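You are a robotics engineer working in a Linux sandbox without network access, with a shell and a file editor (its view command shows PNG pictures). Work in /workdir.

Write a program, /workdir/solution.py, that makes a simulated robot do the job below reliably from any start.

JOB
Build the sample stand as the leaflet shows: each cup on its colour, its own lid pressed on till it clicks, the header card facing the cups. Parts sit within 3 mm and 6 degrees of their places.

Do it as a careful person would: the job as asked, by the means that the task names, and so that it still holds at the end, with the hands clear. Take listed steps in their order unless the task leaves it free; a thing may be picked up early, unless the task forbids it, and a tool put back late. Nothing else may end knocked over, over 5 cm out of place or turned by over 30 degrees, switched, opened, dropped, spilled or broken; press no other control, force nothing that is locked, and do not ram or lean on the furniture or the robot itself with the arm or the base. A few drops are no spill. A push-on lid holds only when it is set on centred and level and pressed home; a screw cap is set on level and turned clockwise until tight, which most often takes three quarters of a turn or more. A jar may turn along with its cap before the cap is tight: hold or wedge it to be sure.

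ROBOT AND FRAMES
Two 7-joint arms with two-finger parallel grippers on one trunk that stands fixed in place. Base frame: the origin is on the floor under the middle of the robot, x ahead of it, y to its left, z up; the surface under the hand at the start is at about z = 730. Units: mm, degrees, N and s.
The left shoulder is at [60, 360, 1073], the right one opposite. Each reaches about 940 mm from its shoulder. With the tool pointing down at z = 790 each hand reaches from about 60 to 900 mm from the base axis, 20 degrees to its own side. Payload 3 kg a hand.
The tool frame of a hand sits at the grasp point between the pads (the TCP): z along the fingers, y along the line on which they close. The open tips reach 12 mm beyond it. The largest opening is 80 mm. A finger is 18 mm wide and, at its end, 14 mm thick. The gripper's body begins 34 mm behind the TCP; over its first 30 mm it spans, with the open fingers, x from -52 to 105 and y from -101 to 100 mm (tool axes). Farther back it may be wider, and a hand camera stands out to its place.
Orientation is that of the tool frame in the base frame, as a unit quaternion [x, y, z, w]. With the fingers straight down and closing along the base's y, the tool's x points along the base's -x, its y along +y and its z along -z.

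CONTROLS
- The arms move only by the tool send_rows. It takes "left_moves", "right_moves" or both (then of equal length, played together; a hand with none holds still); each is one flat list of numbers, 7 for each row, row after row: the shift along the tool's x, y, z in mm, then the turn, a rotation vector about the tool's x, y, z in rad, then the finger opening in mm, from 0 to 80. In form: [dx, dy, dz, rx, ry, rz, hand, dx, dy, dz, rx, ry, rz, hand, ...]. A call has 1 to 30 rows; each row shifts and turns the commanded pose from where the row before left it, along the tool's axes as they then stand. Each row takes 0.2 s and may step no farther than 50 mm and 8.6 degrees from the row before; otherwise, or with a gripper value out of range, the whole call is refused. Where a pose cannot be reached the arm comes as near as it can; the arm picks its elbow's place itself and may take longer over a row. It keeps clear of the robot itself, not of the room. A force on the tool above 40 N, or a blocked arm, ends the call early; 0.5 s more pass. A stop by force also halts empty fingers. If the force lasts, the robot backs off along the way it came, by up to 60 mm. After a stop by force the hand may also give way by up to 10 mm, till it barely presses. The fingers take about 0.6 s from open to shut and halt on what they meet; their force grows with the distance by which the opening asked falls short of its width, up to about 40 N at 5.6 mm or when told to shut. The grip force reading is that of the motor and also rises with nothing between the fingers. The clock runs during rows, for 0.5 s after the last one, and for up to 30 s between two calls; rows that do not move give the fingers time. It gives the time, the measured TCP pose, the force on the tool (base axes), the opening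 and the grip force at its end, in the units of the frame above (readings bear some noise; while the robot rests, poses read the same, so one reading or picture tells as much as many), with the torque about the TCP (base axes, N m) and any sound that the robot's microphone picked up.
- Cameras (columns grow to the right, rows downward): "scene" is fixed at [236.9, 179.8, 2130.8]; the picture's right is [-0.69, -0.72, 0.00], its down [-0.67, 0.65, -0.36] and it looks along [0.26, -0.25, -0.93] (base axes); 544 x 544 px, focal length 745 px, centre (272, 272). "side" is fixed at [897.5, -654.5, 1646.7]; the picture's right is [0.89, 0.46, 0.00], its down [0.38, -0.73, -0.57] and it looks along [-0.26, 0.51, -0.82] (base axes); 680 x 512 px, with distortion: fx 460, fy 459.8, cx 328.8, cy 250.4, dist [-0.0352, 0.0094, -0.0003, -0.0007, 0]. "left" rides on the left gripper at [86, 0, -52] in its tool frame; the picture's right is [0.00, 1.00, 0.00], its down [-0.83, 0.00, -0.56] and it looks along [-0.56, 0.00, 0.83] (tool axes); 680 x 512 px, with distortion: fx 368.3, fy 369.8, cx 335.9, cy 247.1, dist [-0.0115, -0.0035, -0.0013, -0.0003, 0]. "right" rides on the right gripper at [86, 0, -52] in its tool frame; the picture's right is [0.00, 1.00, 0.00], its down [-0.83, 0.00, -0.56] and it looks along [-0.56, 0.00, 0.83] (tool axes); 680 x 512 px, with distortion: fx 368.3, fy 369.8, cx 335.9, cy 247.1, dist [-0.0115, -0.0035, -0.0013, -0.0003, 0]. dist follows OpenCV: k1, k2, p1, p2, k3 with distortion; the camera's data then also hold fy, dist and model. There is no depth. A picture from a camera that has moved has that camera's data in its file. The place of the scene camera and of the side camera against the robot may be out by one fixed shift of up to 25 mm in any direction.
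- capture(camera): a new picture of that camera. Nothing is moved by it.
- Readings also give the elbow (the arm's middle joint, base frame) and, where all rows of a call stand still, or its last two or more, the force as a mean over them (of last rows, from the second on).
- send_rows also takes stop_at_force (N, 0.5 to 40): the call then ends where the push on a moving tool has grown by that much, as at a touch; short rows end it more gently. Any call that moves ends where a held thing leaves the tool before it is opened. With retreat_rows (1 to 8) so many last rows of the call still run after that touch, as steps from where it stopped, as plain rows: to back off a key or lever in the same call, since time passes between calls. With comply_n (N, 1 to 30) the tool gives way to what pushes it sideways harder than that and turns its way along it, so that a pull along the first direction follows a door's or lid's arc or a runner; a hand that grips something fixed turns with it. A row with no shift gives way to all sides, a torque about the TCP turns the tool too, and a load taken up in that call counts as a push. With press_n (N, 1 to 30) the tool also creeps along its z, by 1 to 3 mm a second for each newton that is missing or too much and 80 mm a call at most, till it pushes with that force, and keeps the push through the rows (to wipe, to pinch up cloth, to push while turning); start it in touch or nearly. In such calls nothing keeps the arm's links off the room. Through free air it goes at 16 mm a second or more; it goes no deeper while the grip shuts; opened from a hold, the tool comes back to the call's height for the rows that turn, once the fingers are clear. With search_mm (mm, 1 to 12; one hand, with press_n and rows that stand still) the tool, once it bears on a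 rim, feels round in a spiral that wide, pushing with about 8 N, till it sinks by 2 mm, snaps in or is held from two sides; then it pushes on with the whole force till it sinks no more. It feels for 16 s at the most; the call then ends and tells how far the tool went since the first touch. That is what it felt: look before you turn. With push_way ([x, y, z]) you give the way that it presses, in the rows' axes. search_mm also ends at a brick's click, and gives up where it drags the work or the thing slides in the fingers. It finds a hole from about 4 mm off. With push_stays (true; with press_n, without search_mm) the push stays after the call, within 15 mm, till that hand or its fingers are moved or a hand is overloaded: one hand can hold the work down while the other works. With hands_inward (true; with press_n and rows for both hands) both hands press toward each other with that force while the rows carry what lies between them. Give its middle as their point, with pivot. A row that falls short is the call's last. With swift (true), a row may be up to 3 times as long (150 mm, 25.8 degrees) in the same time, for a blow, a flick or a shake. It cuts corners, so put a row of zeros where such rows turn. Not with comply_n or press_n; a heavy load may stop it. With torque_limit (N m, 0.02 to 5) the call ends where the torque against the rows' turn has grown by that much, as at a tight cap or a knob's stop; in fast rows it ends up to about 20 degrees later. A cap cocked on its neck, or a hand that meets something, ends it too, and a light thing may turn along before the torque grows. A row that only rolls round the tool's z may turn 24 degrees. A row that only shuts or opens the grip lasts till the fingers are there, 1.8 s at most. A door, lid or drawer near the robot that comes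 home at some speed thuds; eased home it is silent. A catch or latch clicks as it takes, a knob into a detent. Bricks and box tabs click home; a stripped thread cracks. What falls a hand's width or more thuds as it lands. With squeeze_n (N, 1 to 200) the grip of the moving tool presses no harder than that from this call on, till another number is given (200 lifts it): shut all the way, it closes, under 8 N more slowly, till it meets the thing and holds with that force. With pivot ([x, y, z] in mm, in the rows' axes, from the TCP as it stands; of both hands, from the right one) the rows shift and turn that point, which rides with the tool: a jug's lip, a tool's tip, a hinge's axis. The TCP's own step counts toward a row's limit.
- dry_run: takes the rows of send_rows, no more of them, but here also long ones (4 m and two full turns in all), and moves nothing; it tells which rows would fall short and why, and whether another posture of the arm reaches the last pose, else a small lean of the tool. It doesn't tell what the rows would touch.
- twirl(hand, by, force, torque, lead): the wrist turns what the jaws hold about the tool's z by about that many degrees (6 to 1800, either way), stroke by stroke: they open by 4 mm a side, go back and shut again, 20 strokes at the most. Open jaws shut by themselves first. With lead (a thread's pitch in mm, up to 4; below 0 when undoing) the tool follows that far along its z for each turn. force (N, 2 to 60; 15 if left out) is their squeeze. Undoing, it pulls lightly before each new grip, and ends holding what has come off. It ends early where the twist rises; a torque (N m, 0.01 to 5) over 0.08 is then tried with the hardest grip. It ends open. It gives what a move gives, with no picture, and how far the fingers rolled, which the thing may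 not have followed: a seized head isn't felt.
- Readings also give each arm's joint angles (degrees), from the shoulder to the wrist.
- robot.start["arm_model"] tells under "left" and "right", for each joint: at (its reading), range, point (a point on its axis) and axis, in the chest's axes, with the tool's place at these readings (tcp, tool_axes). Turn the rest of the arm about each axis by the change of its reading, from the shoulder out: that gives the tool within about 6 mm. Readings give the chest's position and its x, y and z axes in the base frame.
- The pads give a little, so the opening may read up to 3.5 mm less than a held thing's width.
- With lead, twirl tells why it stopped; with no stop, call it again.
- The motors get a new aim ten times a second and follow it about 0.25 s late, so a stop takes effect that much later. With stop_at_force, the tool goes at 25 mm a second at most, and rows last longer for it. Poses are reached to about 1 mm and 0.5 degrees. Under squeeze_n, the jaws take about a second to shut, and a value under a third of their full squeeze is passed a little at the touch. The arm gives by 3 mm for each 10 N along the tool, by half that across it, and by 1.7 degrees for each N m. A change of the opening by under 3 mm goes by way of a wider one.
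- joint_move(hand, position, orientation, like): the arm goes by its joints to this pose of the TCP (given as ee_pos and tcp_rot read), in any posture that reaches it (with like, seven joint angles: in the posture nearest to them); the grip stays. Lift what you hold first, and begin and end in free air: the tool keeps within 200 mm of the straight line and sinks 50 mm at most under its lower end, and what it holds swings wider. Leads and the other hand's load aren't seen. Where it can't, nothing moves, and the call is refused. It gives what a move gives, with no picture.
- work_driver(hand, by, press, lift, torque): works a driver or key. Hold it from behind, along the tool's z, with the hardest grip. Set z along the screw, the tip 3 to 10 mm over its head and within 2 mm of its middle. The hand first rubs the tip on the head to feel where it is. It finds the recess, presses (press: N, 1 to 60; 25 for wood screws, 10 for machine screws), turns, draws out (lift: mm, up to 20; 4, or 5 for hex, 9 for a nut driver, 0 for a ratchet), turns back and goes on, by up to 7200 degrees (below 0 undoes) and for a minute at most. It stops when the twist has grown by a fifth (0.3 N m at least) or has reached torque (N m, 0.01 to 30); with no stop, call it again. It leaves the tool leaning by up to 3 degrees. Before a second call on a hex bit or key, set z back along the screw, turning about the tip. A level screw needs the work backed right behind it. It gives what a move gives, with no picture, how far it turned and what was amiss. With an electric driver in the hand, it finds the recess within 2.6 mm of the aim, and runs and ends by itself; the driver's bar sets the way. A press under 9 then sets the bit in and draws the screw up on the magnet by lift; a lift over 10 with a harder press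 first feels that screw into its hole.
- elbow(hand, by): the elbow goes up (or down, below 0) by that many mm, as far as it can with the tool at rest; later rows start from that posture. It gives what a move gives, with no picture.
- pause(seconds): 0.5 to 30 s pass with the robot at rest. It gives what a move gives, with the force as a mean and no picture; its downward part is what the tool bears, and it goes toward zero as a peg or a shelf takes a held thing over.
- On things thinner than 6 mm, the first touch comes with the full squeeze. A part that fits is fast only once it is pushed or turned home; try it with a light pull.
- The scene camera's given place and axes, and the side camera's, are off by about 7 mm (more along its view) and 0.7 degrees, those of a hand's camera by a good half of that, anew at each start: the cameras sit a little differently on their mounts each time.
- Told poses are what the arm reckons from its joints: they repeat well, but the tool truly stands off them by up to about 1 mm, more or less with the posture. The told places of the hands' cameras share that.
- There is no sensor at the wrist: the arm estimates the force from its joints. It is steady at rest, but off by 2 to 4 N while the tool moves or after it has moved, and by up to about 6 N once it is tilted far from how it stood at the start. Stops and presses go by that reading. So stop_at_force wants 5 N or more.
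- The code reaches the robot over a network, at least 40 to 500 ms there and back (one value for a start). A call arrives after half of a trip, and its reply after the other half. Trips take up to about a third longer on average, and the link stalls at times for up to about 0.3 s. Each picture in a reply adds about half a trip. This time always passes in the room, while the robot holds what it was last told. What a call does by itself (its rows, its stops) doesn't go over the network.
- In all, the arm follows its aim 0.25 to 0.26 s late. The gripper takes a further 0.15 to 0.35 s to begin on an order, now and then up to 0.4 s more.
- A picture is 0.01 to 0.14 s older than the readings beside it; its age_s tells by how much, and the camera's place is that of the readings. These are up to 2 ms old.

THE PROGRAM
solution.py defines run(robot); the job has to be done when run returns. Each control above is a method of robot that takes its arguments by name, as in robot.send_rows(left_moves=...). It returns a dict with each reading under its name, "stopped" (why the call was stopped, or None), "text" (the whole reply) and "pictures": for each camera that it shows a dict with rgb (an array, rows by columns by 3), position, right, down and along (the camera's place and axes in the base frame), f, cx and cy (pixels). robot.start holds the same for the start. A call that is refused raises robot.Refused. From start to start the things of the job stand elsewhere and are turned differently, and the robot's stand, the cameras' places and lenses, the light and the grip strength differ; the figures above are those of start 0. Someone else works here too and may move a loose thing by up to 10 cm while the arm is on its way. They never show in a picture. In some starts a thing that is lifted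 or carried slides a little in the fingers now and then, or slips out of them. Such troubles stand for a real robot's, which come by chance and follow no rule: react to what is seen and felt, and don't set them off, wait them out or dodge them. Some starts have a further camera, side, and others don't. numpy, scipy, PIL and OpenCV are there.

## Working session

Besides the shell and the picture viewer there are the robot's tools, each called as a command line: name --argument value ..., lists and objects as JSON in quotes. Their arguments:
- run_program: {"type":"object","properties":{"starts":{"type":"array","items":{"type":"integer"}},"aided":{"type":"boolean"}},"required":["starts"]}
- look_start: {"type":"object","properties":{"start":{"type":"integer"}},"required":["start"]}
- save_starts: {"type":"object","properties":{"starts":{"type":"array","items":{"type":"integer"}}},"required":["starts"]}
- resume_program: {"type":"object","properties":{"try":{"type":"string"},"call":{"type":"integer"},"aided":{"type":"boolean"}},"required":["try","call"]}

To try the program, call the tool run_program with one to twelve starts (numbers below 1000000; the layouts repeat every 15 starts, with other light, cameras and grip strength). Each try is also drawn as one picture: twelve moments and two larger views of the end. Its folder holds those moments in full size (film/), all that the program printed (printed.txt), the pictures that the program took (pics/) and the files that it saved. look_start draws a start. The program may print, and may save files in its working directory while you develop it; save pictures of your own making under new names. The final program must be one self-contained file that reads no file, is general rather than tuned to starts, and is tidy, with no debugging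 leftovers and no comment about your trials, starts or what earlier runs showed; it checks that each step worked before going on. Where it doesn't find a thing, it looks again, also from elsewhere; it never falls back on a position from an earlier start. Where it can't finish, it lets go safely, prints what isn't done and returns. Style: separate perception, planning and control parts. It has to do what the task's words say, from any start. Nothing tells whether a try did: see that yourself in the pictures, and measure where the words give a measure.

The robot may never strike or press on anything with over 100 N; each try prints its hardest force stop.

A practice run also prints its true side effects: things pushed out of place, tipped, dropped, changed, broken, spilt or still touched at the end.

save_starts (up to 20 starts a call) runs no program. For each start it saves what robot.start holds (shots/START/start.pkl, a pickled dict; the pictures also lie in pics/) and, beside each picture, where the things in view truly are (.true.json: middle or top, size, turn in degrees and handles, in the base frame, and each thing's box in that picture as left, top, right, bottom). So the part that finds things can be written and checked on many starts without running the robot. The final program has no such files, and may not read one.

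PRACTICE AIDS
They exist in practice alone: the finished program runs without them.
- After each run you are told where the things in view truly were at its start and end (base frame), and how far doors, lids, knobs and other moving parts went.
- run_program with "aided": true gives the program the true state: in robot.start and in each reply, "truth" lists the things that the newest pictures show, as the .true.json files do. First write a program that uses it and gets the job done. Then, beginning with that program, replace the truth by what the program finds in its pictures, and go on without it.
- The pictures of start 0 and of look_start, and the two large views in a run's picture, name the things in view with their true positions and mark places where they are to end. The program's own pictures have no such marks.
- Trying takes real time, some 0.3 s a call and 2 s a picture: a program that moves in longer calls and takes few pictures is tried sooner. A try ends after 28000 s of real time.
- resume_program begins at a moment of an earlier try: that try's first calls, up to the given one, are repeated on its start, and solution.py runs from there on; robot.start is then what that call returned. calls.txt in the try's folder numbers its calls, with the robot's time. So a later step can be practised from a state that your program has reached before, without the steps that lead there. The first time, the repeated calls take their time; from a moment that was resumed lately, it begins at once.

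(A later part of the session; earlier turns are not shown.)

```bash
cd /workdir; cat src/e_plan.py
```

```text
# ======================================================================================
# Planning: grips, reach, clearance and routes
# ======================================================================================

SIDES = {'left': 1, 'right': -1}
DOWN = turn('y', 180)
ARM_LENGTH, WRIST_BEHIND, WRIST_OFFSET = 719.0, 207.0, 88.0
ROLL_MIDDLE, ROLL_RANGE = -45.0, 166.0
FINGER_TIP, FINGER_HALF, PAD_HEEL = 12.0, 9.0, 4.8
PEG_RUN_UP = PEG_HALF + 26
CLEARANCES = {'upright': 25, 'shelf': 15, 'peg': 15, 'cup': 20, 'lid': 15, 'card': 12}
ARM_CLEARANCE = 50.0


def shoulder(side):
    return np.array([60.0, 360.0 * SIDES[side], 1073.0])


def wrist(side, tool):
    """Where the wrist joint is for one or many poses of the tool, and the way from the tool's axis to it."""
    axis = tool[..., :3, 2]
    behind = tool[..., :3, 3] - WRIST_BEHIND * axis
    way = shoulder(side) - behind
    way -= (way * axis).sum(-1, keepdims=True) * axis
    return behind + WRIST_OFFSET * way, way


def reach_margin(side, tool):
    return ARM_LENGTH - np.linalg.norm(wrist(side, tool)[0] - shoulder(side), axis=-1)


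def roll(side, tool):
    """The last joint's turn from the middle of its range, counted about the vertical."""
    way = wrist(side, tool)[1]
    x, y = ((way * tool[..., :3, axis]).sum(-1) for axis in (0, 1))
    return wrap(np.degrees(np.arctan2(y, x)) - SIDES[side] * ROLL_MIDDLE)


def arm_points(side, tool):
    """Points on the wrist and the near end of the forearm."""
    joint = wrist(side, tool)[0]
    forearm = (shoulder(side) + [0, 0, 150] - joint) / 730
    return np.vstack([joint + 62 * BALL + length * forearm for length in (0, 60, 120)])


def heading(side, tool, near):
    """The tool's yaw, unwrapped the way the wrist has to turn if its roll is near a given one."""
    x, y, _ = tool[:3, 3] - shoulder(side)
    return np.degrees(np.arctan2(y, x)) + near + wrap(roll(side, tool) - near)


def lean_and_yaw(tool):
    """The smallest turn (a rotation vector) from straight down to the tool's axis, and the yaw that remains."""
    axis = np.cross(tool[:3, 2], [0, 0, 1])
    lean = axis / max(np.linalg.norm(axis), 1e-9) * (180 - tilt_of(tool))
    return lean, yaw_of(twist([0, 0, 0, *-lean]) @ tool @ DOWN)


class Course:
    """The way between two poses of a tool, with the wrist turning the way in which it is free. Its steps
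    are place, lean and yaw; with steady, the lean is that of the load, which then does not tip on the way."""

    def __init__(self, side, start, goal, start_roll=None, steady=False):
        start_roll = roll(side, start) if start_roll is None else start_roll
        winding = heading(side, goal, roll(side, goal)) - heading(side, start, start_roll)
        self.side, self.ends = side, np.array([start, goal])
        self.slant = twist([0, 0, 0, *lean_and_yaw(goal)[0] @ goal[:3, :3] * steady])
        (first_lean, first_yaw), (last_lean, last_yaw) = map(lean_and_yaw, self.ends @ inverse(self.slant))
        self.first = np.array([*start[:3, 3], *first_lean, first_yaw])
        self.last = np.array([*goal[:3, 3], *last_lean, first_yaw + winding + wrap(last_yaw - first_yaw - winding)])

    def pose(self, step):
        return twist(step[:6]) @ turn('z', step[6]) @ DOWN @ self.slant

    def strain(self, tools):
        """How much nearer than the ends these poses come to the limits of the arm."""
        reach, spin = min(20, *reach_margin(self.side, self.ends)), max(135, *np.abs(roll(self.side, self.ends)))
        return np.maximum(reach - reach_margin(self.side, tools), 0) + np.maximum(np.abs(roll(self.side, tools)) - spin, 0)


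def route(side, start, goal, height, start_roll=None):
    """Poses up to a height, straight across and down."""
    course = Course(side, at_least(start, height), at_least(goal, height), start_roll)
    count = int(np.linalg.norm((course.last - course.first) * [1, 1, 1, 3, 3, 3, 3]) / 120) + 2
    return [course.pose(step) for step in np.linspace(course.first, course.last, count)] + [goal]


def cheapest_path(tolls, start, goal):
    """The cells of a grid along which the sum of the tolls is least."""
    index = np.arange(tolls.size).reshape(tolls.shape)
    ring_of = np.pad(index, 1, constant_values=-1)
    links = []
    for step in itertools.product((0, 1), (-1, 0, 1), (-1, 0, 1)):
        beside = np.roll(ring_of, np.negative(step), (0, 1, 2))[1:-1, 1:-1, 1:-1]
        links.append((index[beside >= 0], beside[beside >= 0], np.full(np.sum(beside >= 0), np.linalg.norm(step))))
    here, there, lengths = map(np.concatenate, zip(*links))
    graph = sparse.csr_matrix((lengths * (tolls.flat[here] + tolls.flat[there]), (here, there)), (tolls.size,) * 2)
    before = sparse.csgraph.dijkstra(graph, indices=index[start], return_predecessors=True)[1]
    path = [index[goal]]
    while before[path[-1]] >= 0:
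        path.append(before[path[-1]])
    return np.transpose(np.unravel_index(path[::-1], tolls.shape))


class Relief:
    """The height of what stands on each small square of the table, a little widened."""

    CELL, STEP = 4.0, 16.0

    def __init__(self, things, surroundings):
        self.origin = surroundings.origin
        heights = np.kron(np.minimum(surroundings.heights, 400), np.ones((2, 2)))
        for shape, pose in known(things):
            for body, _ in shape.solids:
                corners = apply(pose, body.corners) - self.origin
                outline = cv2.convexHull((corners[:, 1::-1] / self.CELL).round().astype(np.int32))
                heights = np.maximum(heights, cv2.fillConvexPoly(np.zeros_like(heights), outline, corners[:, 2].max()))
        self.heights = ndimage.grey_dilation(heights, size=5).astype(np.float32)

    def lowest(self, side, tool, places, points, clearances):
        """For each place, the least height of a tool so turned at which its points have their clearances,
        and the arm its own."""
        arm = arm_points(side, tool)[::3] - tool[:3, 3]
        offsets, stride = np.r_[points @ tool[:3, :3].T, arm], [self.heights.shape[1], 1]
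        clearances = np.r_[clearances, np.full(len(arm), ARM_CLEARANCE)]
        cells, steps = ((xy / self.CELL).round().astype(int) @ stride for xy in (places - self.origin[:2], offsets[:, :2]))
        needed = self.heights.take(cells[:, None] + steps, mode='clip') + np.float32(clearances - offsets[:, 2])
        return self.origin[2] + needed.max(1)

    def low_route(self, course, points, clearances):
        """Poses between the ends of a course, low over bare table where there is a way, else over the things."""
        xs, ys = np.arange(336, 930, self.STEP), np.arange(-544, 550, self.STEP)
        places = lattice(xs, ys, [0])[:, :2]
        steps = np.linspace(course.first, course.last, int(np.linalg.norm((course.last - course.first)[3:]) / 15) + 2)
        tolls = np.zeros((len(steps), len(xs), len(ys)))
        for step, layer in zip(steps, tolls):
            tools = np.tile(course.pose(step), (len(places), 1, 1))
            tools[:, :2, 3], tools[:, 2, 3] = places, self.lowest(course.side, tools[0], places, points, clearances)
            layer.flat = 1 + (tools[:, 2, 3] - tools[:, 2, 3].min()) / 6 + 2 * course.strain(tools)
        start, goal = ((index % len(steps), np.abs(xs - steps[index, 0]).argmin(), np.abs(ys - steps[index, 1]).argmin())
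                       for index in (0, -1))
        cells = cheapest_path(tolls + ndimage.gaussian_filter(tolls, (0, 1, 1)), start, goal)
        path = steps[cells[:, 0]]
        path[1:-1, :2] = places[0] + self.STEP * cells[1:-1, 1:]
        path[1:-1] = (path[:-2] + path[1:-1] + path[2:]) / 3
        poses = [course.pose(step) for step in path]
        needed = np.array([self.lowest(course.side, pose, pose[None, :2, 3], points, clearances)[0] for pose in poses])
        apart = np.abs(np.subtract.outer(*[np.arange(len(poses))] * 2))
        heights = (needed - 1.5 * self.STEP * np.maximum(apart - 1, 0)).max(1)
        return [shift(z=height - pose[2, 3]) @ pose for pose, height in zip(poses, heights)]


def sledge_path(start, goal):
    """Poses by which the card drags its holder along: it can only turn it, and push it at right angles."""
    x, y, _ = (goal - start)[:3, 3]
    length, first = np.hypot(x, y), yaw_of(start)
    square = first + wrap(np.degrees(np.arctan2(y, x)) + 90 - first, 180)
    last = square + wrap(yaw_of(goal) - square)
    keys = np.array([[0, first], [0, square], [1, square], [1, last]])
    path = []
    for before, after in zip(keys, keys[1:]):
        count = int(np.max(np.abs(after - before) * [length / 15, 1 / 8])) + 1
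        for share, yaw in np.linspace(before, after, count + 1)[1:]:
            path.append(flat(*(start[:3, 3] + share * np.array([x, y, 0])), yaw))
    return path


def surface(xs, ys, zs, step):
    """Points on the surface of a box."""
    points = lattice(*(np.linspace(lo, hi, int(np.ceil(abs(hi - lo) / step)) + 1) for lo, hi in (xs, ys, zs)))
    return points[((points == points.min(0)) | (points == points.max(0))).any(1)]


HAND_BOXES = (((span(24), span(101), (-46, -34)), 12), ((span(31), span(101), (-100, -56)), 15),
              (((-52, -25), span(17), (-80, -40)), 14), (((68, 105), span(14), (-75, -35)), 14),
              ((span(50), span(101), (-145, -115)), 30))
HAND_POINTS = np.vstack([*(surface(*box, step) for box, step in HAND_BOXES), lattice((42, 55), [0], (-58, -72)),
                         *(ring(52, z, 16) for z in range(-250, -99, 25))])
SLEDGE_POINTS = np.vstack([surface(span(80), span(2.5), (0, 30), 10), surface(span(40), span(25), (-2, 15), 10)])
BALL = np.vstack([ring(np.cos(a), np.sin(a), 12) for a in np.radians([-75, -45, -15, 15])])


def finger_points(opening):
    tip = surface(span(FINGER_HALF), (0, 14), (-5, FINGER_TIP), 4.7)
    shank = np.vstack([surface(span(10), (y - 10, y), (z, z), 5) for y, z in ((17, -10), (20, -15), (23.5, -20), (27, -26))])
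    finger = np.r_[tip, shank] + [0, opening / 2, 0]
    return np.r_[finger, finger * [1, -1, 1]]


@dataclass
class Grip:
    """The tool's pose in a part's frame. A rough grip serves only to bring the part nearer.
    With a run-up, the part goes into its place along its y from so far away. The fingers stop at the closed opening."""
    tool: np.ndarray
    width: float
    cost: float = 0.0
    rough: bool = False
    run_up: float = 0.0
    closed: float = 0.0


def both_ways(*values):
    return [0] + [sign * value for value in values for sign in (1, -1)]


def tip_depth(lean):
    """How far the fingertips reach below the tool's centre when it leans about the closing axis."""
    return FINGER_TIP * np.cos(np.radians(lean)) + FINGER_HALF * abs(np.sin(np.radians(lean)))


def from_above(x, y, floor, yaw, lean=0.0):
    """A tool pose over a point with the fingertips down to a floor."""
    return flat(x, y, floor + tip_depth(lean), yaw) @ DOWN @ turn('y', lean)


def upright_grips(_):
    found = []
    for yaw, height, width, cost in ((90, 43, 17.6, 0), (0, 44, 21.7, 1.5)):
        found += [Grip(flat(0, 0, height, yaw) @ DOWN @ turn('y', lean), width, cost + abs(lean) / 6)
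                  for lean in both_ways(10, 20)]
        found += [Grip(flat(0, 0, 38, yaw) @ DOWN @ turn('y', lean) @ shift(z=-11), width, cost + abs(lean) / 6, True)
                  for lean in both_ways(30, 38, 45, 52)]
    return found


def shelf_grips(_):
    return [Grip(from_above(x, 0, 1.7, yaw + half), width, cost)
            for x, yaw, width, cost in ((-4, 0, 57.8, 0), (21.7, 90, 25.5, 6)) for half in (0, 180)]


def peg_grips(_):
    found = [Grip(from_above(0, -23, 1.7, -90), PEG_SIDE, run_up=PEG_RUN_UP)]
    for lean in both_ways(10, 20, 28, 34, 39, 44):
        found += [Grip(from_above(0, y, 1.7, 90, lean), PEG_SIDE, abs(lean) / 8 + abs(y) / 15, True)
                  for y in both_ways(12, 23)]
        found.append(Grip(from_above(0, 0, 1.7, 0, lean), 2 * PEG_HALF, abs(lean) / 8 + 3, True))
    return found


def cup_grips(cup):
    """A cup's wall bears no squeeze, so the pads only just touch it, under the rim."""
    found = []
    for lean in both_ways(8, 18, 28, 38, 47, 55):
        heel = CUP_HEIGHT[cup.colour] - 4.0 - abs(lean) / 25
        height = heel - PAD_HEEL / np.cos(np.radians(lean))
        rough = abs(lean) > 10 or height - tip_depth(lean) < SHELF_TOP - BASE_TOP - 4
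        found.append(Grip(flat(0, 0, height) @ DOWN @ turn('y', lean), 2 * CUP_RADIUS[cup.colour], abs(lean) / 5, rough,
                          closed=2 * cup_wall(cup.colour, heel) - 1.35))
    return found


def lid_grips(lid):
    return [Grip(from_above(0, 0, 1.3, 0, lean), 2 * LID_RADIUS[lid.colour], abs(lean) / 5, lean != 0)
            for lean in both_ways(8, 15, 24, 33, 42)]


def card_grips(card):
    found = [Grip(flat(x, 0, CARD_HEIGHT - depth, yaw) @ DOWN @ turn('y', lean), 5.0, cost + abs(x) / 30 + abs(lean) / 8)
             for depth, cost in ((21, 0), (10, 4)) for x in both_ways(44, 65)
             for yaw in (0, 180) for lean in both_ways(15, 30)]
    return [grip for grip in found if fits_hand(card, grip.tool)]


def grips(thing):
    """The ways to hold a part, the easiest first, leaving out those that its symmetries give."""
    ways = {'upright': upright_grips, 'shelf': shelf_grips, 'peg': peg_grips, 'cup': cup_grips, 'lid': lid_grips,
            'card': card_grips}
    return sorted(ways[thing.kind](thing), key=lambda grip: grip.cost)


def fits_hand(thing, tool):
    """Whether the hand's body keeps off the part that it holds."""
    points = apply(inverse(tool), thing.shape.points)
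    return all(Convex.box(*box).distance(points).min() > 4 for box, _ in HAND_BOXES)


def symmetries(thing):
    return [turn('z', yaw) for yaw in range(0, 360, thing.shape.period or 15)]


@dataclass
class Pick:
    """How a hand takes a part: it comes down to a pose, and shuts there or at a second one."""
    side: str
    grip: Grip
    tool: np.ndarray
    opening: float
    cost: float
    second: np.ndarray = None


@dataclass
class Plan:
    """A pick, the poses through which the part then goes, and the parts that have to make way first."""
    thing: Thing
    pick: Pick
    path: list
    cost: float
    obstacles: list = ()

    @property
    def target(self):
        return self.path[-1]


class Planner:
    """Chooses arm, grip and wrist turn so that a part can be taken and set down without touching anything."""

    def __init__(self, things, surroundings, level, failures):
        self.things, self.surroundings, self.level, self.failures = things, surroundings, level, failures

    def room(self, points, ignore=()):
        """How far the points are from the parts and the surroundings."""
        least = self.surroundings.distance(points).min()
        for thing in self.things:
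            if thing.pose is not None and thing not in ignore:
                near = points[np.linalg.norm(points - thing.middle, axis=1) < thing.radius + 25]
                if len(near):
                    least = min(least, thing.shape.distance(apply(inverse(thing.pose), near)).min())
        return min(least, 25.0)

    def clearance(self, side, tool, opening, thing, ignore=()):
        """The least room round the hand while it comes straight down to a pose at which it holds the thing."""
        rise = lattice([0], [0], (0, 14, 28, 45, 70))[:, None]
        body = np.vstack([apply(tool, HAND_POINTS), arm_points(side, tool)])
        fingers = apply(tool, finger_points(opening))
        return min(self.room((fingers + rise).reshape(-1, 3), [thing, *ignore]),
                   self.room((body + rise[::2]).reshape(-1, 3), [thing, *ignore]) - 4, body[:, 2].min() - self.level - 4)

    def cost(self, side, tool, opening, thing, ignore=()):
        """How awkward a pose is; infinite where it can't be taken. With the tool leaning far, the elbow's
        swing widens the wrist's range."""
        margin, spare = reach_margin(side, tool), ROLL_RANGE - abs(roll(side, tool))
        if margin < (0 if spare > -6 else 10) or (spare < 10 and tilt_of(tool) > 155):
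            return np.inf
        room = self.clearance(side, tool, opening, thing, ignore)
        if room < 1.0:
            return np.inf
        return (max(0, 35 - margin) ** 2 / 300 + max(0, 42 - spare) ** 2 / 250 + max(0, 16 - room) ** 2 / 30
                + max(0, -SIDES[side] * tool[1, 3]) / 200)

    def placing_cost(self, side, pose, grip, thing, ignore):
        return max(self.cost(side, pose @ shift(y=-back) @ grip.tool, grip.width + 8, thing, ignore)
                   for back in {0, grip.run_up / 2, grip.run_up})

    def picks(self, thing, side, grip, ignore=()):
        """The ways to take the part with this grip. Fingers that come askew turn a peg or an upright
        straight as they shut."""
        skews = [0]
        if thing.kind in ('peg', 'upright') and grip.width < 20:
            skews = both_ways(9, 18, 27) if grip.run_up else both_ways(9, 18, 27, 36)
        elif thing.kind == 'peg':
            skews = both_ways(5, 10)
        found = []
        for symmetry in symmetries(thing):
            tool, ways = thing.pose @ symmetry @ grip.tool, []
            if abs(tool[2, 1]) > 0.17 or tool[2, 3] - tip_depth(180 - tilt_of(tool)) < self.level:
                continue
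            for skew, (play, extra) in itertools.product(skews, ((14, 0), (6, 2))):
                cost = grip.cost + abs(skew) / 6 + extra
                if cost < min((way.cost for way in ways), default=np.inf):
                    angle, centre = np.radians(abs(skew)), shift(*tool[:3, 3])
                    opening = min(80, grip.width / np.cos(angle) + 2 * FINGER_HALF * np.tan(angle) + play)
                    askew = centre @ turn('z', skew) @ inverse(centre) @ tool
                    ways.append(Pick(side, grip, askew, opening, cost + self.cost(side, askew, opening, thing, ignore)))
            if thing.kind == 'card':
                ways += self.tipping_picks(thing, side, grip)
            for way in ways:
                way.cost += 6 * sum(max(gap(way.tool, tool)) < 8 for tool in self.failures)
            found.append(min(ways, key=lambda way: way.cost))
        return [way for way in found if np.isfinite(way.cost)]

    def tipping_picks(self, card, side, grip):
        """A hand that leans outward reaches farther; it then tips card and holder toward itself."""
        toward = np.sign(apply(inverse(card.pose), shoulder(side))[1])
        edge, top = shift(0, toward * HOLDER_HALF, -CARD_SEAT), shift(*grip.tool[:3, 3])
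        found = []
        for angle in range(3, 22, 3):
            tool = card.pose @ top @ turn('x', -toward * 1.5 * angle) @ inverse(top) @ grip.tool
            second = card.pose @ edge @ turn('x', -toward * angle) @ inverse(edge) @ grip.tool
            opening = 17 + 0.6 * angle
            cost = max(self.cost(side, pose, opening, card) for pose in (tool, second))
            found.append(Pick(side, grip, tool, opening, grip.cost + 1 + angle / 3 + cost, second))
        return found

    def plans(self, thing, targets, ignore=(), rough=False):
        """The plans that bring a part to one of the (pose, cost) targets, the cheapest first."""
        found = []
        for grip in grips(thing):
            if (grip.rough and not rough) or grip.cost > min((plan.cost for plan in found), default=np.inf) + 1:
                continue
            for side in SIDES:
                picks = self.picks(thing, side, grip)
                places = self.placings(side, grip, thing, targets, ignore) if picks else []
                pairs = [Plan(thing, pick, [pose], pick.cost + cost
                              + abs(roll(side, pick.tool) - roll(side, pose @ grip.tool)) / 300)
                         for pick in picks for cost, pose in places]
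                found += sorted(pairs, key=lambda plan: plan.cost)[:3]
        return sorted(found, key=lambda plan: plan.cost)

    def viewpoints(self, point, sides):
        """Hands and their poses from which the cameras see a point from four sides, near by."""
        views = []
        for side, yaw in itertools.product(sides, range(0, 360, 15)):
            tool = flat(*point[:2], self.level + 165, yaw) @ shift(-25) @ DOWN
            if np.isfinite(cost := self.cost(side, tool, 80, None)):
                views.append((cost, yaw, side, tool))
        chosen = []
        for view in sorted(views, key=lambda view: view[0]):
            if all(abs(wrap(view[1] - other[1])) > 70 for other in chosen):
                chosen.append(view)
        return sorted(((side, tool) for _, _, side, tool in chosen), key=lambda view: (view[0], roll(*view)))

    def placings(self, side, grip, thing, targets, ignore=()):
        """The (cost, pose) pairs of those (pose, cost) targets at which a hand can let go of a part."""
        places = [(extra + self.placing_cost(side, pose, grip, thing, ignore), pose) for pose, extra in targets]
        return sorted((place for place in places if np.isfinite(place[0])), key=lambda place: place[0])

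    def carrying_route(self, side, start, start_roll, goal, thing, held):
        """Poses by which a hand brings its load to a goal, keeping it low, so that it can't fall far."""
        corners = thing.shape.corners()
        load = apply(held, surface(*zip(corners.min(0), corners.max(0)), 12) if thing.shape.period else corners)
        points = np.vstack([load, finger_points(30), HAND_POINTS])
        clearances = np.where(np.arange(len(points)) < len(load), CLEARANCES[thing.kind], 12.0)
        return Relief(self.things, self.surroundings).low_route(Course(side, start, goal, start_roll, True), points, clearances)

    def free_spots(self, thing):
        """Places on the table with room round the part that both arms reach, the roomiest first."""
        spots = lattice(range(380, 740, 24), range(-288, 289, 24), [self.level + 8])
        room = self.surroundings.distance(spots)
        for other in self.things:
            if other is not thing and other.pose is not None:
                height = other.middle[2] - self.level
                room = np.minimum(room, other.shape.distance(apply(inverse(other.pose), spots + [0, 0, height - 8])) - height / 2)
        margins = np.array([min(reach_margin(side, shift(*spot) @ DOWN) for side in SIDES) for spot in spots])
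        merit = np.minimum(room, thing.radius + 55) + np.minimum(margins, 40)
        order = [i for i in np.argsort(-merit) if room[i] > thing.radius + 8 and margins[i] > 5]
        kept = []
        for spot in spots[order]:
            if all(np.linalg.norm(spot - other) > 60 for other in kept):
                kept.append(spot)
        return [shift(x, y, self.level) for x, y, _ in kept]

    def best_picks(self, thing, ignore=()):
        """The few easiest ways to take a part at all."""
        found = []
        for grip in grips(thing):
            if grip.cost < min((pick.cost for pick in found), default=np.inf) + 1:
                found += [pick for side in SIDES for pick in self.picks(thing, side, grip, ignore)]
        return sorted(found, key=lambda pick: pick.cost)[:4]

    def relays(self, thing, targets, ignore=()):
        """Plans that set the part down where a second plan can take it to its target."""
        here = thing.pose
        for spot in self.free_spots(thing)[:6] if self.best_picks(thing) else ():
            stops = []
            for yaw in range(0, thing.shape.period or 1, 45):
                thing.pose = spot @ turn('z', yaw)
                onward = self.plans(thing, targets, ignore)
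                if onward:
                    stops += [(thing.pose @ symmetry, onward[0].cost) for symmetry in symmetries(thing)]
            thing.pose = here
            found = self.plans(thing, stops, rough=True) if stops else []
            if found:
                return found
        return []

    def asides(self, thing, path):
        """Plans that set a part down away from a path."""
        spots = [spot for spot in self.free_spots(thing) if min(gap(spot, pose)[0] for pose in path) > 130]
        return self.plans(thing, [(spot @ symmetry, 0) for spot in spots[:3] for symmetry in symmetries(thing)], rough=True)

    def unblockings(self, thing, targets, ignore, loose):
        """Plans that set aside a loose part which keeps the hands from this one or from its targets."""
        places = [thing.pose, *(pose for pose, _ in targets[:4])]
        for other in sorted(loose, key=lambda other: min(gap(other.pose, pose)[0] for pose in places))[:4]:
            here, other.pose = other.pose, None
            helps = self.plans(thing, targets, ignore) or self.relays(thing, targets, ignore)
            other.pose = here
            if helps and (found := self.asides(other, places)):
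                return found
        return []

    def drags(self, card, holder, goals):
        """Plans that drag the card in its holder to one of the (pose, cost) goals."""
        lids = [t for t in self.things if t.kind == 'lid' and t.pose is not None and t.seat is None]
        least = min(8, self.room(apply(card.pose, SLEDGE_POINTS), [card, holder, *lids]) - 1)
        courses = []
        for goal, cost in goals:
            path = sledge_path(card.pose, goal)
            swept = np.vstack([apply(pose, SLEDGE_POINTS) for pose in path])
            if self.room(swept, [card, holder, *lids]) > least:
                obstacles = [lid for lid in lids if lid.shape.distance(apply(inverse(lid.pose), swept)).min() < 10]
                courses.append((cost + len(path) / 6 + 3 * len(obstacles), path, obstacles))
        picks = [pick for grip in grips(card) if grip.cost < 3 for side in SIDES
                 for pick in self.picks(card, side, grip) if pick.second is None]
        found = []
        for cost, path, obstacles in sorted(courses, key=lambda course: course[0]):
            for pick in picks:
                worst = max(self.cost(pick.side, pose @ pick.grip.tool, pick.opening, card) for pose in path[::-3])
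                if np.isfinite(worst):
                    found.append(Plan(card, pick, path, cost + pick.cost + worst, obstacles))
            if len(found) > 8:
                break
        return sorted(found, key=lambda plan: plan.cost)

    def clearings(self, thing, card, holder):
        """Plans that drag the card out of the way to a part."""
        picks = self.best_picks(thing, [card, holder])
        here, goals = card.pose, []
        for distance, bearing, yaw in itertools.product(range(50, 251, 40), range(0, 360, 30), range(-90, 91, 30)):
            goal = here @ turn('z', bearing) @ shift(distance) @ turn('z', yaw - bearing)
            if picks and goal[0, 3] < here[0, 3] + 20:
                card.pose = goal
                goals.append((goal, min(self.cost(p.side, p.tool, p.opening, thing, [holder]) for p in picks)))
        card.pose = here
        return self.drags(card, holder, [(goal, cost) for goal, cost in goals if np.isfinite(cost)])
```

```bash
cd /workdir; cat src/g_job.py
```

```text
# ======================================================================================
# The job: keeping track of the parts, and taking and setting them down
# ======================================================================================

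TABLE, TRAVEL_HEIGHT, SWING_HEIGHT = 730.0, 215.0, 250.0
PARKING = (400, 520, 1020, 0)
SURVEY = ((400, 400, 1000, 0), (400, 110, 1000, 0), (650, 110, 1000, 0), (650, 400, 1000, 0),
          (810, 430, 1040, -90), (560, 300, 960, -90), (660, 170, 980, -165))
SECOND_LOOK = ((420, 300, 960, -165), (560, 420, 960, -165), (720, 300, 1000, 0), (520, 250, 960, 45),
               (720, 150, 1000, -90))
SQUEEZES = {'upright': 30, 'shelf': 200, 'peg': 20, 'cup': 200, 'lid': 20, 'card': 30}
PROBES = 0.7 * np.array([(0, 0, 0), (0, 0, 0), (0, 1, 1), (0, -1, -1), (1, 0, 0), (-1, 0, 0)])


def mirrored(side, x, y, z, yaw):
    """A pose of the left hand, pointing down, or its mirror image for the right one."""
    return flat(x, SIDES[side] * y, z, SIDES[side] * yaw) @ DOWN


def misfit(thing, pose, goal):
    """How far any point of a part is from where it would be at the goal."""
    if not thing.shape.period:
        goal = goal @ turn('z', yaw_of(inverse(goal) @ pose))
    corners = thing.shape.corners()
    return np.linalg.norm(apply(pose, corners) - apply(goal, corners), axis=1).max()


@dataclass
class Hold:
    """A part between an arm's fingers, the grip as it is by now, and the spot from which the part came."""
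    arm: Arm
    thing: Thing
    grip: Grip
    origin: np.ndarray

    @property
    def held(self):
        """The part's pose in the tool frame."""
        return inverse(self.grip.tool)

    @property
    def pose(self):
        return self.arm.pose @ self.held

    @property
    def filled(self):
        """Whether the fingers stand as far apart as the part asks."""
        return 0.75 * self.grip.width - 1.5 < self.arm.width < self.grip.width + 2

    def tool_for(self, pose):
        return pose @ self.grip.tool

    def lag(self, goal, way):
        """How far the part still is from a pose, along a direction."""
        return (goal - self.pose)[:3, 3] @ way


class Workbench:
    """What is where, and the looking and moving that all steps share."""

    def __init__(self, robot):
        self.link = Link(robot)
        self.arms = {side: Arm(self.link, side) for side in SIDES}
        self.base, self.shelf = Thing('base', base_shape()), Thing('shelf', shelf_shape())
        self.card, self.holder = Thing('card', card_shape()), Thing('holder', holder_shape())
        self.uprights = [Thing('upright', upright_shape()) for _ in range(2)]
        self.pegs = [Thing('peg', peg_shape()) for _ in range(2)]
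        self.cups = [Thing('cup', cup_shape(colour), colour) for colour in COLOURS]
        self.lids = [Thing('lid', lid_shape(colour), colour) for colour in COLOURS]
        self.parts = [self.base, self.shelf, self.card, *self.cups, *self.uprights, *self.lids, *self.pegs]
        self.things = [*self.parts, self.holder]
        self.level, self.planner, self.hold = TABLE, None, None
        self.card_home, self.dragged = None, False
        self.failed_picks, self.focus = [], None

    def free_arms(self):
        return [arm for arm in self.arms.values() if self.hold is None or arm is not self.hold.arm]

    def loose(self):
        """The parts that are neither mounted nor held."""
        held = self.hold and self.hold.thing
        return [thing for thing in self.parts if thing.seat is None and thing not in (self.base, held)]

    def stand(self):
        """The base with all that is mounted on it."""
        members = [(self.base.shape, np.eye(4))] + [(t.shape, t.seat) for t in self.parts if t.seat is not None]
        return Thing('stand', Group(members), pose=self.base.pose)

    def move_stand(self, pose):
        self.base.pose = pose
        for thing in self.parts:
            if thing.seat is not None:
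                thing.pose = pose @ thing.seat

    def stand_card(self, pose):
        """Notes where the card stands in its holder, and the holder's first place."""
        self.card.pose, self.holder.pose = pose, flat(*pose[:2, 3], self.level, yaw_of(pose))
        if self.card_home is None:
            self.card_home = pose

    # ---- seeing ----

    def tour(self, views):
        """Pictures of the table from the free hands."""
        pictures = []
        for arm in self.free_arms():
            own, arm.opening = [], 80.0
            for view in views:
                self.travel(arm, mirrored(arm.side, *view))
                own.append(arm.look())
            if arm.camera.table_tint is None:
                calibrate_on_fingers(arm.camera, own[:3])
                learn_table_tint(arm.camera, own, self.level)
            pictures += own
        return pictures

    def look_round(self, point):
        """Close pictures of a place from several sides."""
        pictures = []
        for side, tool in self.planner.viewpoints(point, [arm.side for arm in self.free_arms()]):
            self.arms[side].opening = 80.0
            self.travel(self.arms[side], tool)
            pictures.append(self.arms[side].look())
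        return pictures

    def survey(self):
        """Finds the stand and all loose parts anew, and maps what else stands about."""
        close = [] if self.focus is None else self.look_round(self.focus)
        hints = {thing: thing.pose for thing in self.loose()}
        for thing in hints:
            thing.pose = None
        pictures = list(close)
        for views in (SURVEY, SECOND_LOOK):
            pictures += self.tour(views)
            self.find_stand(pictures)
            for thing, hint in hints.items():
                if thing.pose is None and not self.find_at_seat(thing, close):
                    self.find_on_table(thing, pictures, hint)
            if all(thing.pose is not None for thing in [self.base, *hints]):
                break
        if self.base.pose is None:
            raise Trouble('the base is not to be seen')
        for thing in self.parts:
            if thing.seat is not None and not self.see(thing, pictures, SEATED).good(0.45):
                self.find_on_table(thing, pictures)
        if self.planner is None:
            self.level += adjust(pictures, [thing for thing in self.things if thing.pose is not None])
        if self.hold is None:
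            surroundings = Surroundings(pictures, self.things, self.level)
            self.planner = Planner(self.things, surroundings, self.level, self.failed_picks)

    def find_stand(self, pictures):
        stand = self.stand()
        backing, stand.pose = find(stand, pictures, [], self.level, stand.pose)
        if backing > 0.3:
            if self.planner is None:
                self.level += adjust(pictures, [stand], (10, 8, 6, 4, 3, 2))
            self.move_stand(stand.pose)

    def find_on_table(self, thing, pictures, hint=None):
        others = known(self.parts if thing is self.card else self.things, thing)
        backing, pose = find(thing, pictures, others, self.level, hint)
        if backing > (0.3 if thing.seat is None else 1.0):
            thing.pose, thing.seat, thing.tried_seat, thing.way_out = pose, None, None, None
            if thing is self.card:
                self.stand_card(pose)

    def find_at_seat(self, thing, pictures):
        """Whether a part is at the seat to which it was brought, be it only half way in."""
        if thing.tried_seat is not None and thing.way_out is not None and pictures:
            goal = self.base.pose @ thing.tried_seat
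            fit = fit_on_way(thing, goal, thing.way_out, pictures, known(self.things, thing))
            if fit.good():
                thing.pose = fit.pose
                if thing.kind != 'lid':
                    self.note_seated(thing, pictures)
        return thing.pose is not None

    def note_seated(self, thing, pictures):
        """Whether pictures show a part in the seat to which it was brought. If so, it counts as mounted."""
        goal, fit = self.base.pose @ thing.tried_seat, self.see(thing, pictures, SEATED)
        if not fit.good(0.45) or misfit(thing, fit.pose, goal) > 3:
            return False
        thing.pose = shift(*(apply(fit.pose, thing.centre) - apply(goal, thing.centre))[:2]) @ goal
        thing.pose = self.see(thing, pictures, PLAY).pose
        thing.seat = inverse(self.base.pose) @ thing.pose
        return True

    def in_hand(self, picture):
        return [] if self.hold is None else [(self.hold.thing.shape, picture.hand @ self.hold.held)]

    def see(self, thing, pictures, spread):
        """Fits a part that is not in the hand to pictures."""
        return confirm(thing, thing.pose, pictures, known(self.things, thing) + self.in_hand(pictures[0]), spread)

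    def see_stand(self, picture):
        fit = follow(self.stand(), picture, known([*self.loose(), self.holder]) + self.in_hand(picture))
        if not fit.good(0.4):
            raise Trouble('the stand is not where it was')
        self.move_stand(fit.pose)

    def see_hold(self):
        """Measures how the part sits in the fingers. Where it is hidden or that need not be known,
        their opening is proof enough, if they shut on it."""
        hold, picture = self.hold, self.hold.arm.look()
        others = blockers(picture, hold.thing.shape, hold.pose, self.things)
        fit = fit_in_hand(hold.thing.shape, hold.held, picture, others)
        felt = not hold.grip.closed and (fit.points < 25 or hold.grip.rough)
        if not hold.filled or not (fit.good(0.5) or felt):
            raise Trouble(f'the {hold.thing} is not in the fingers as it was taken')
        if fit.good(0.5):
            swing = tilt_of(hold.grip.tool @ fit.pose)
            hold.grip = replace(hold.grip, tool=inverse(fit.pose))
            if swing > 14 and not hold.grip.rough:
                raise Trouble(f'the {hold.thing} has swung in the fingers')
        return picture

    # ---- moving ----

    def make_way(self, arm):
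        for other in self.arms.values():
            if other is not arm:
                self.park(other)

    def choose(self, plans):
        """The cheapest plan that the robot's own reckoning agrees with."""
        height = self.level + TRAVEL_HEIGHT
        for plan in plans[:6]:
            arm, tool = self.arms[plan.pick.side], plan.pick.tool
            self.make_way(arm)
            onward = route(arm.side, tool, plan.target @ plan.pick.grip.tool, height)
            if arm.reaches(arm.route(tool, height) + onward):
                return plan
        return plans[0]

    def go(self, arm, path, step=45.0):
        """Follows a path. If the joints would come to their ends on it, the arm swings over, high above all things."""
        if not arm.reaches(path):
            start, end = (at_least(pose, self.level + SWING_HEIGHT) for pose in (arm.pose, path[-1]))
            arm.slide((start - arm.pose)[:3, 3], step=step)
            if arm.swing(end):
                path = path[-1:]
        arm.move(*path, step=step)

    def travel(self, arm, goal, above=0.0):
        """Takes an empty hand over all things to a pose or to so far above it."""
        self.make_way(arm)
        if arm.twisted:
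            self.park(arm)
            arm.swing(arm.pose)
        end = raised(goal, above)
        self.go(arm, [*arm.route(goal, max(end[2, 3], self.level + TRAVEL_HEIGHT))[:-1], end])

    def park(self, arm):
        goal = mirrored(arm.side, *PARKING)
        if gap(arm.pose, goal)[0] > 30:
            self.go(arm, arm.route(goal, self.level + TRAVEL_HEIGHT))

    def carry(self, pose):
        """Brings the held part to a pose, looking at it on the way. Returns the last picture."""
        hold, arm = self.hold, self.hold.arm
        self.make_way(arm)
        for _ in range(6):
            goal = hold.tool_for(pose)
            path = [goal]
            if np.linalg.norm((goal - arm.pose)[:2, 3]) > 15 or gap(goal, arm.pose)[1] > 10:
                path = self.planner.carrying_route(arm.side, arm.pose, arm.roll, goal, hold.thing, hold.held) + path
            near = len(path) < 17
            try:
                self.go(arm, path if near else path[:-9], step=30)
            except Slip:
                near = False
                arm.still(4)
            picture = self.see_hold()
            if near:
                return picture
        raise Trouble(f'the {hold.thing} does not get to its place')

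    # ---- taking and setting down ----

    def take(self, thing, pick):
        """Looks at the part from near by, brings the fingers round it and shuts them."""
        arm = self.arms[pick.side]
        arm.opening, self.focus = pick.opening, thing.middle
        self.travel(arm, pick.tool, 65)
        fit = self.see(thing, [arm.look()], STANDING)
        if not fit.good():
            raise Trouble(f'the {thing} is not where it was')
        correction = fit.pose @ inverse(thing.pose)
        tool, thing.pose = correction @ pick.tool, fit.pose
        clear = apply(thing.pose, thing.shape.corners())[:, 2].max() - tool[2, 3] + FINGER_TIP + 8
        arm.move(raised(tool, clear + 12), step=20)
        arm.settle(raised(tool, clear), 6 * UP, tolerance=0.8, tries=2)
        if arm.feel(UP * (tool - arm.pose)[2, 3], 7) > 2.5:
            self.failed_picks.append(pick.tool)
            raise Trouble(f'the fingers met something on the way to the {thing}')
        if pick.second is not None:
            arm.move(correction @ pick.second, step=3)
        arm.shut(SQUEEZES[thing.kind], pick.grip.closed)
        x, _, z = (inverse(tool) @ arm.pose)[:3, 3] * (pick.second is None)
        hold = Hold(arm, thing, replace(pick.grip, tool=pick.grip.tool @ shift(x, 0, z)), thing.pose)
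        if not hold.filled:
            self.failed_picks.append(pick.tool)
            raise Trouble(f'the fingers missed the {thing}')
        self.hold, thing.pose = hold, None

    def lift(self):
        hold = self.hold
        with suppress(Slip):
            if hold.thing.way_out is not None:
                self.back_out()
            else:
                hold.arm.slide(25 * hold.pose[:3, 2] if hold.thing is self.card else 15 * UP, step=8)
        self.see_hold()

    def let_go(self):
        hold, self.hold = self.hold, None
        hold.thing.pose = hold.pose
        hold.arm.open(hold.grip.width + 8)
        hold.arm.slide(20 * UP, step=8)
        hold.arm.slide(40 * UP)

    def line_up(self, goal, way, depth, point=(0, 0, 0), tolerance=0.35):
        """Brings a point of the held part in front of an opening that begins so far before the goal."""
        hold = self.hold
        hold.thing.way_out = -(depth + 6) * way
        hold.arm.settle(shift(*-(depth + 3) * way) @ hold.tool_for(goal), -6 * way, apply(hold.held, point), tolerance)

    def plug_in(self, goal, depth):
        """Pushes the held part down into an opening."""
        hold = self.hold
        self.line_up(goal, -UP, depth)
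        if hold.arm.feel((hold.lag(goal, -UP) + 2) * -UP) > 3.5:
            hold.arm.press(-UP, 8, 1.2)

    def back_out(self):
        """Draws the held part out of the opening into which it was going."""
        thing = self.hold.thing
        if thing.way_out is not None:
            self.hold.arm.slide(thing.way_out, step=6, comply_n=4)
            thing.way_out = None

    def set_down(self, pose):
        hold = self.hold
        self.carry(raised(pose, 25))
        hold.arm.feel((hold.lag(pose, -UP) - 0.5) * -UP, 5)
        self.let_go()
        hold.thing.pose = flat(*hold.thing.pose[:2, 3], pose[2, 3], yaw_of(hold.thing.pose))

    def return_card(self):
        """Sets the held card back in its holder."""
        hold, self.card.tried_seat = self.hold, None
        if not self.planner.placings(hold.arm.side, hold.grip, self.card, [(raised(self.holder.pose, CARD_SEAT), 0)],
                                     [self.holder]):
            raise Trouble('the holder of the card is out of reach')
        for probe in PROBES:
            picture = self.carry(raised(self.holder.pose, HOLDER_TOP + 15))
            self.holder.pose = self.see(self.holder, [picture], STANDING).pose
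            goal = raised(self.holder.pose, CARD_SEAT)
            self.plug_in(goal @ shift(*probe), HOLDER_TOP - CARD_SEAT)
            self.see_hold()
            if misfit(self.card, hold.pose, goal) < 6:
                self.card.way_out = None
                return self.let_go()
            self.back_out()
        raise Trouble('the card does not go into its holder')

    def put_away(self):
        """Sets the held part down where it came from or on a free spot."""
        hold = self.hold
        if hold.thing is self.card:
            return self.return_card()
        hold.grip = replace(hold.grip, run_up=0.0, rough=True)
        spots = self.planner.free_spots(hold.thing)[:8]
        if abs(hold.origin[2, 3] - self.level) < 2 and tilt_of(hold.origin) < 2:
            spots.append(hold.origin)
        targets = [(spot @ symmetry, gap(spot, hold.pose)[0] / 100)
                   for spot in spots for symmetry in symmetries(hold.thing)]
        places = self.planner.placings(hold.arm.side, hold.grip, hold.thing, targets)
        if not places:
            raise Trouble(f'there is no room to set the {hold.thing} down')
        self.set_down(places[0][1])

    def relay(self, plan):
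        self.take(plan.thing, plan.pick)
        self.lift()
        self.set_down(plan.target)
        if plan.pick.grip.rough:
            self.find_on_table(plan.thing, self.look_round(plan.thing.middle), plan.thing.pose)

    def drag(self, plan):
        """Drags the card along in its holder."""
        for obstacle in plan.obstacles:
            plans = self.planner.asides(obstacle, [self.card.pose, *plan.path])
            if not plans:
                raise Trouble(f'the {obstacle} is in the way of the card')
            self.relay(self.choose(plans))
        self.take(self.card, plan.pick)
        self.see_hold()
        hold, self.dragged = self.hold, True
        try:
            hold.arm.move(*(raised(hold.tool_for(pose), 2.5) for pose in [hold.pose, *plan.path]), step=8)
            hold.arm.slide(-2 * UP)
        finally:
            self.let_go()
            self.stand_card(flat(*self.card.pose[:2, 3], self.level + CARD_SEAT, yaw_of(self.card.pose)))

    def fetch(self, thing, seats, ignore=()):
        """Takes the part so that it can go to one of the seats. Returns that seat."""
        targets = [(self.base.pose @ seat @ symmetry, 0) for seat in seats for symmetry in symmetries(thing)]
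        for _ in range(6):
            if self.hold is not None:
                hold = self.hold
                if hold.thing is thing and (places := self.planner.placings(hold.arm.side, hold.grip, thing, targets, ignore)):
                    return inverse(self.base.pose) @ places[0][1]
                self.put_away()
            if thing.pose is None:
                raise Trouble(f'the {thing} is not to be seen')
            if plans := self.planner.plans(thing, targets, ignore):
                self.take(thing, self.choose(plans).pick)
                self.lift()
                continue
            movable = [t for t in self.loose() if t.pose is not None and t not in (thing, self.card, self.shelf)]
            if plans := (self.planner.relays(thing, targets, ignore)
                         or self.planner.unblockings(thing, targets, ignore, movable)):
                self.relay(self.choose(plans))
            elif self.card.pose is not None and (plans := self.planner.clearings(thing, self.card, self.holder)):
                self.drag(self.choose(plans))
            else:
                break
        raise Trouble(f'no hand can take the {thing} to its place')

    def still_held(self):
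        """Whether a part is still between the fingers. The grip for a cup stays open without it."""
        hold = self.hold
        if hold is None:
            return False
        self.focus = apply(hold.pose, hold.thing.centre)
        hold.arm.still(4)
        if hold.filled and hold.grip.closed:
            return fit_in_hand(hold.thing.shape, hold.held, hold.arm.look(), ()).good(0.4)
        return hold.filled

    def free_hands(self):
        """Puts away what a hand still holds, at worst just below it, and takes both hands off."""
        for _ in range(2):
            if self.still_held() and self.hold.thing.seat is None:
                with suppress(Trouble):
                    self.back_out()
                    self.put_away()
        if self.still_held():
            self.hold.arm.feel((self.level - self.hold.arm.pose[2, 3]) * UP)
            self.let_go()
        self.hold = None
        for arm in self.arms.values():
            arm.open(max(arm.opening, arm.width + 10))
            self.park(arm)

    def take_stock(self):
        """Clears the view and looks over the table. The card stays in the hand, as it can't stand by itself."""
        if self.still_held() and self.hold.thing is self.card:
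            self.back_out()
        else:
            self.free_hands()
        self.survey()
```

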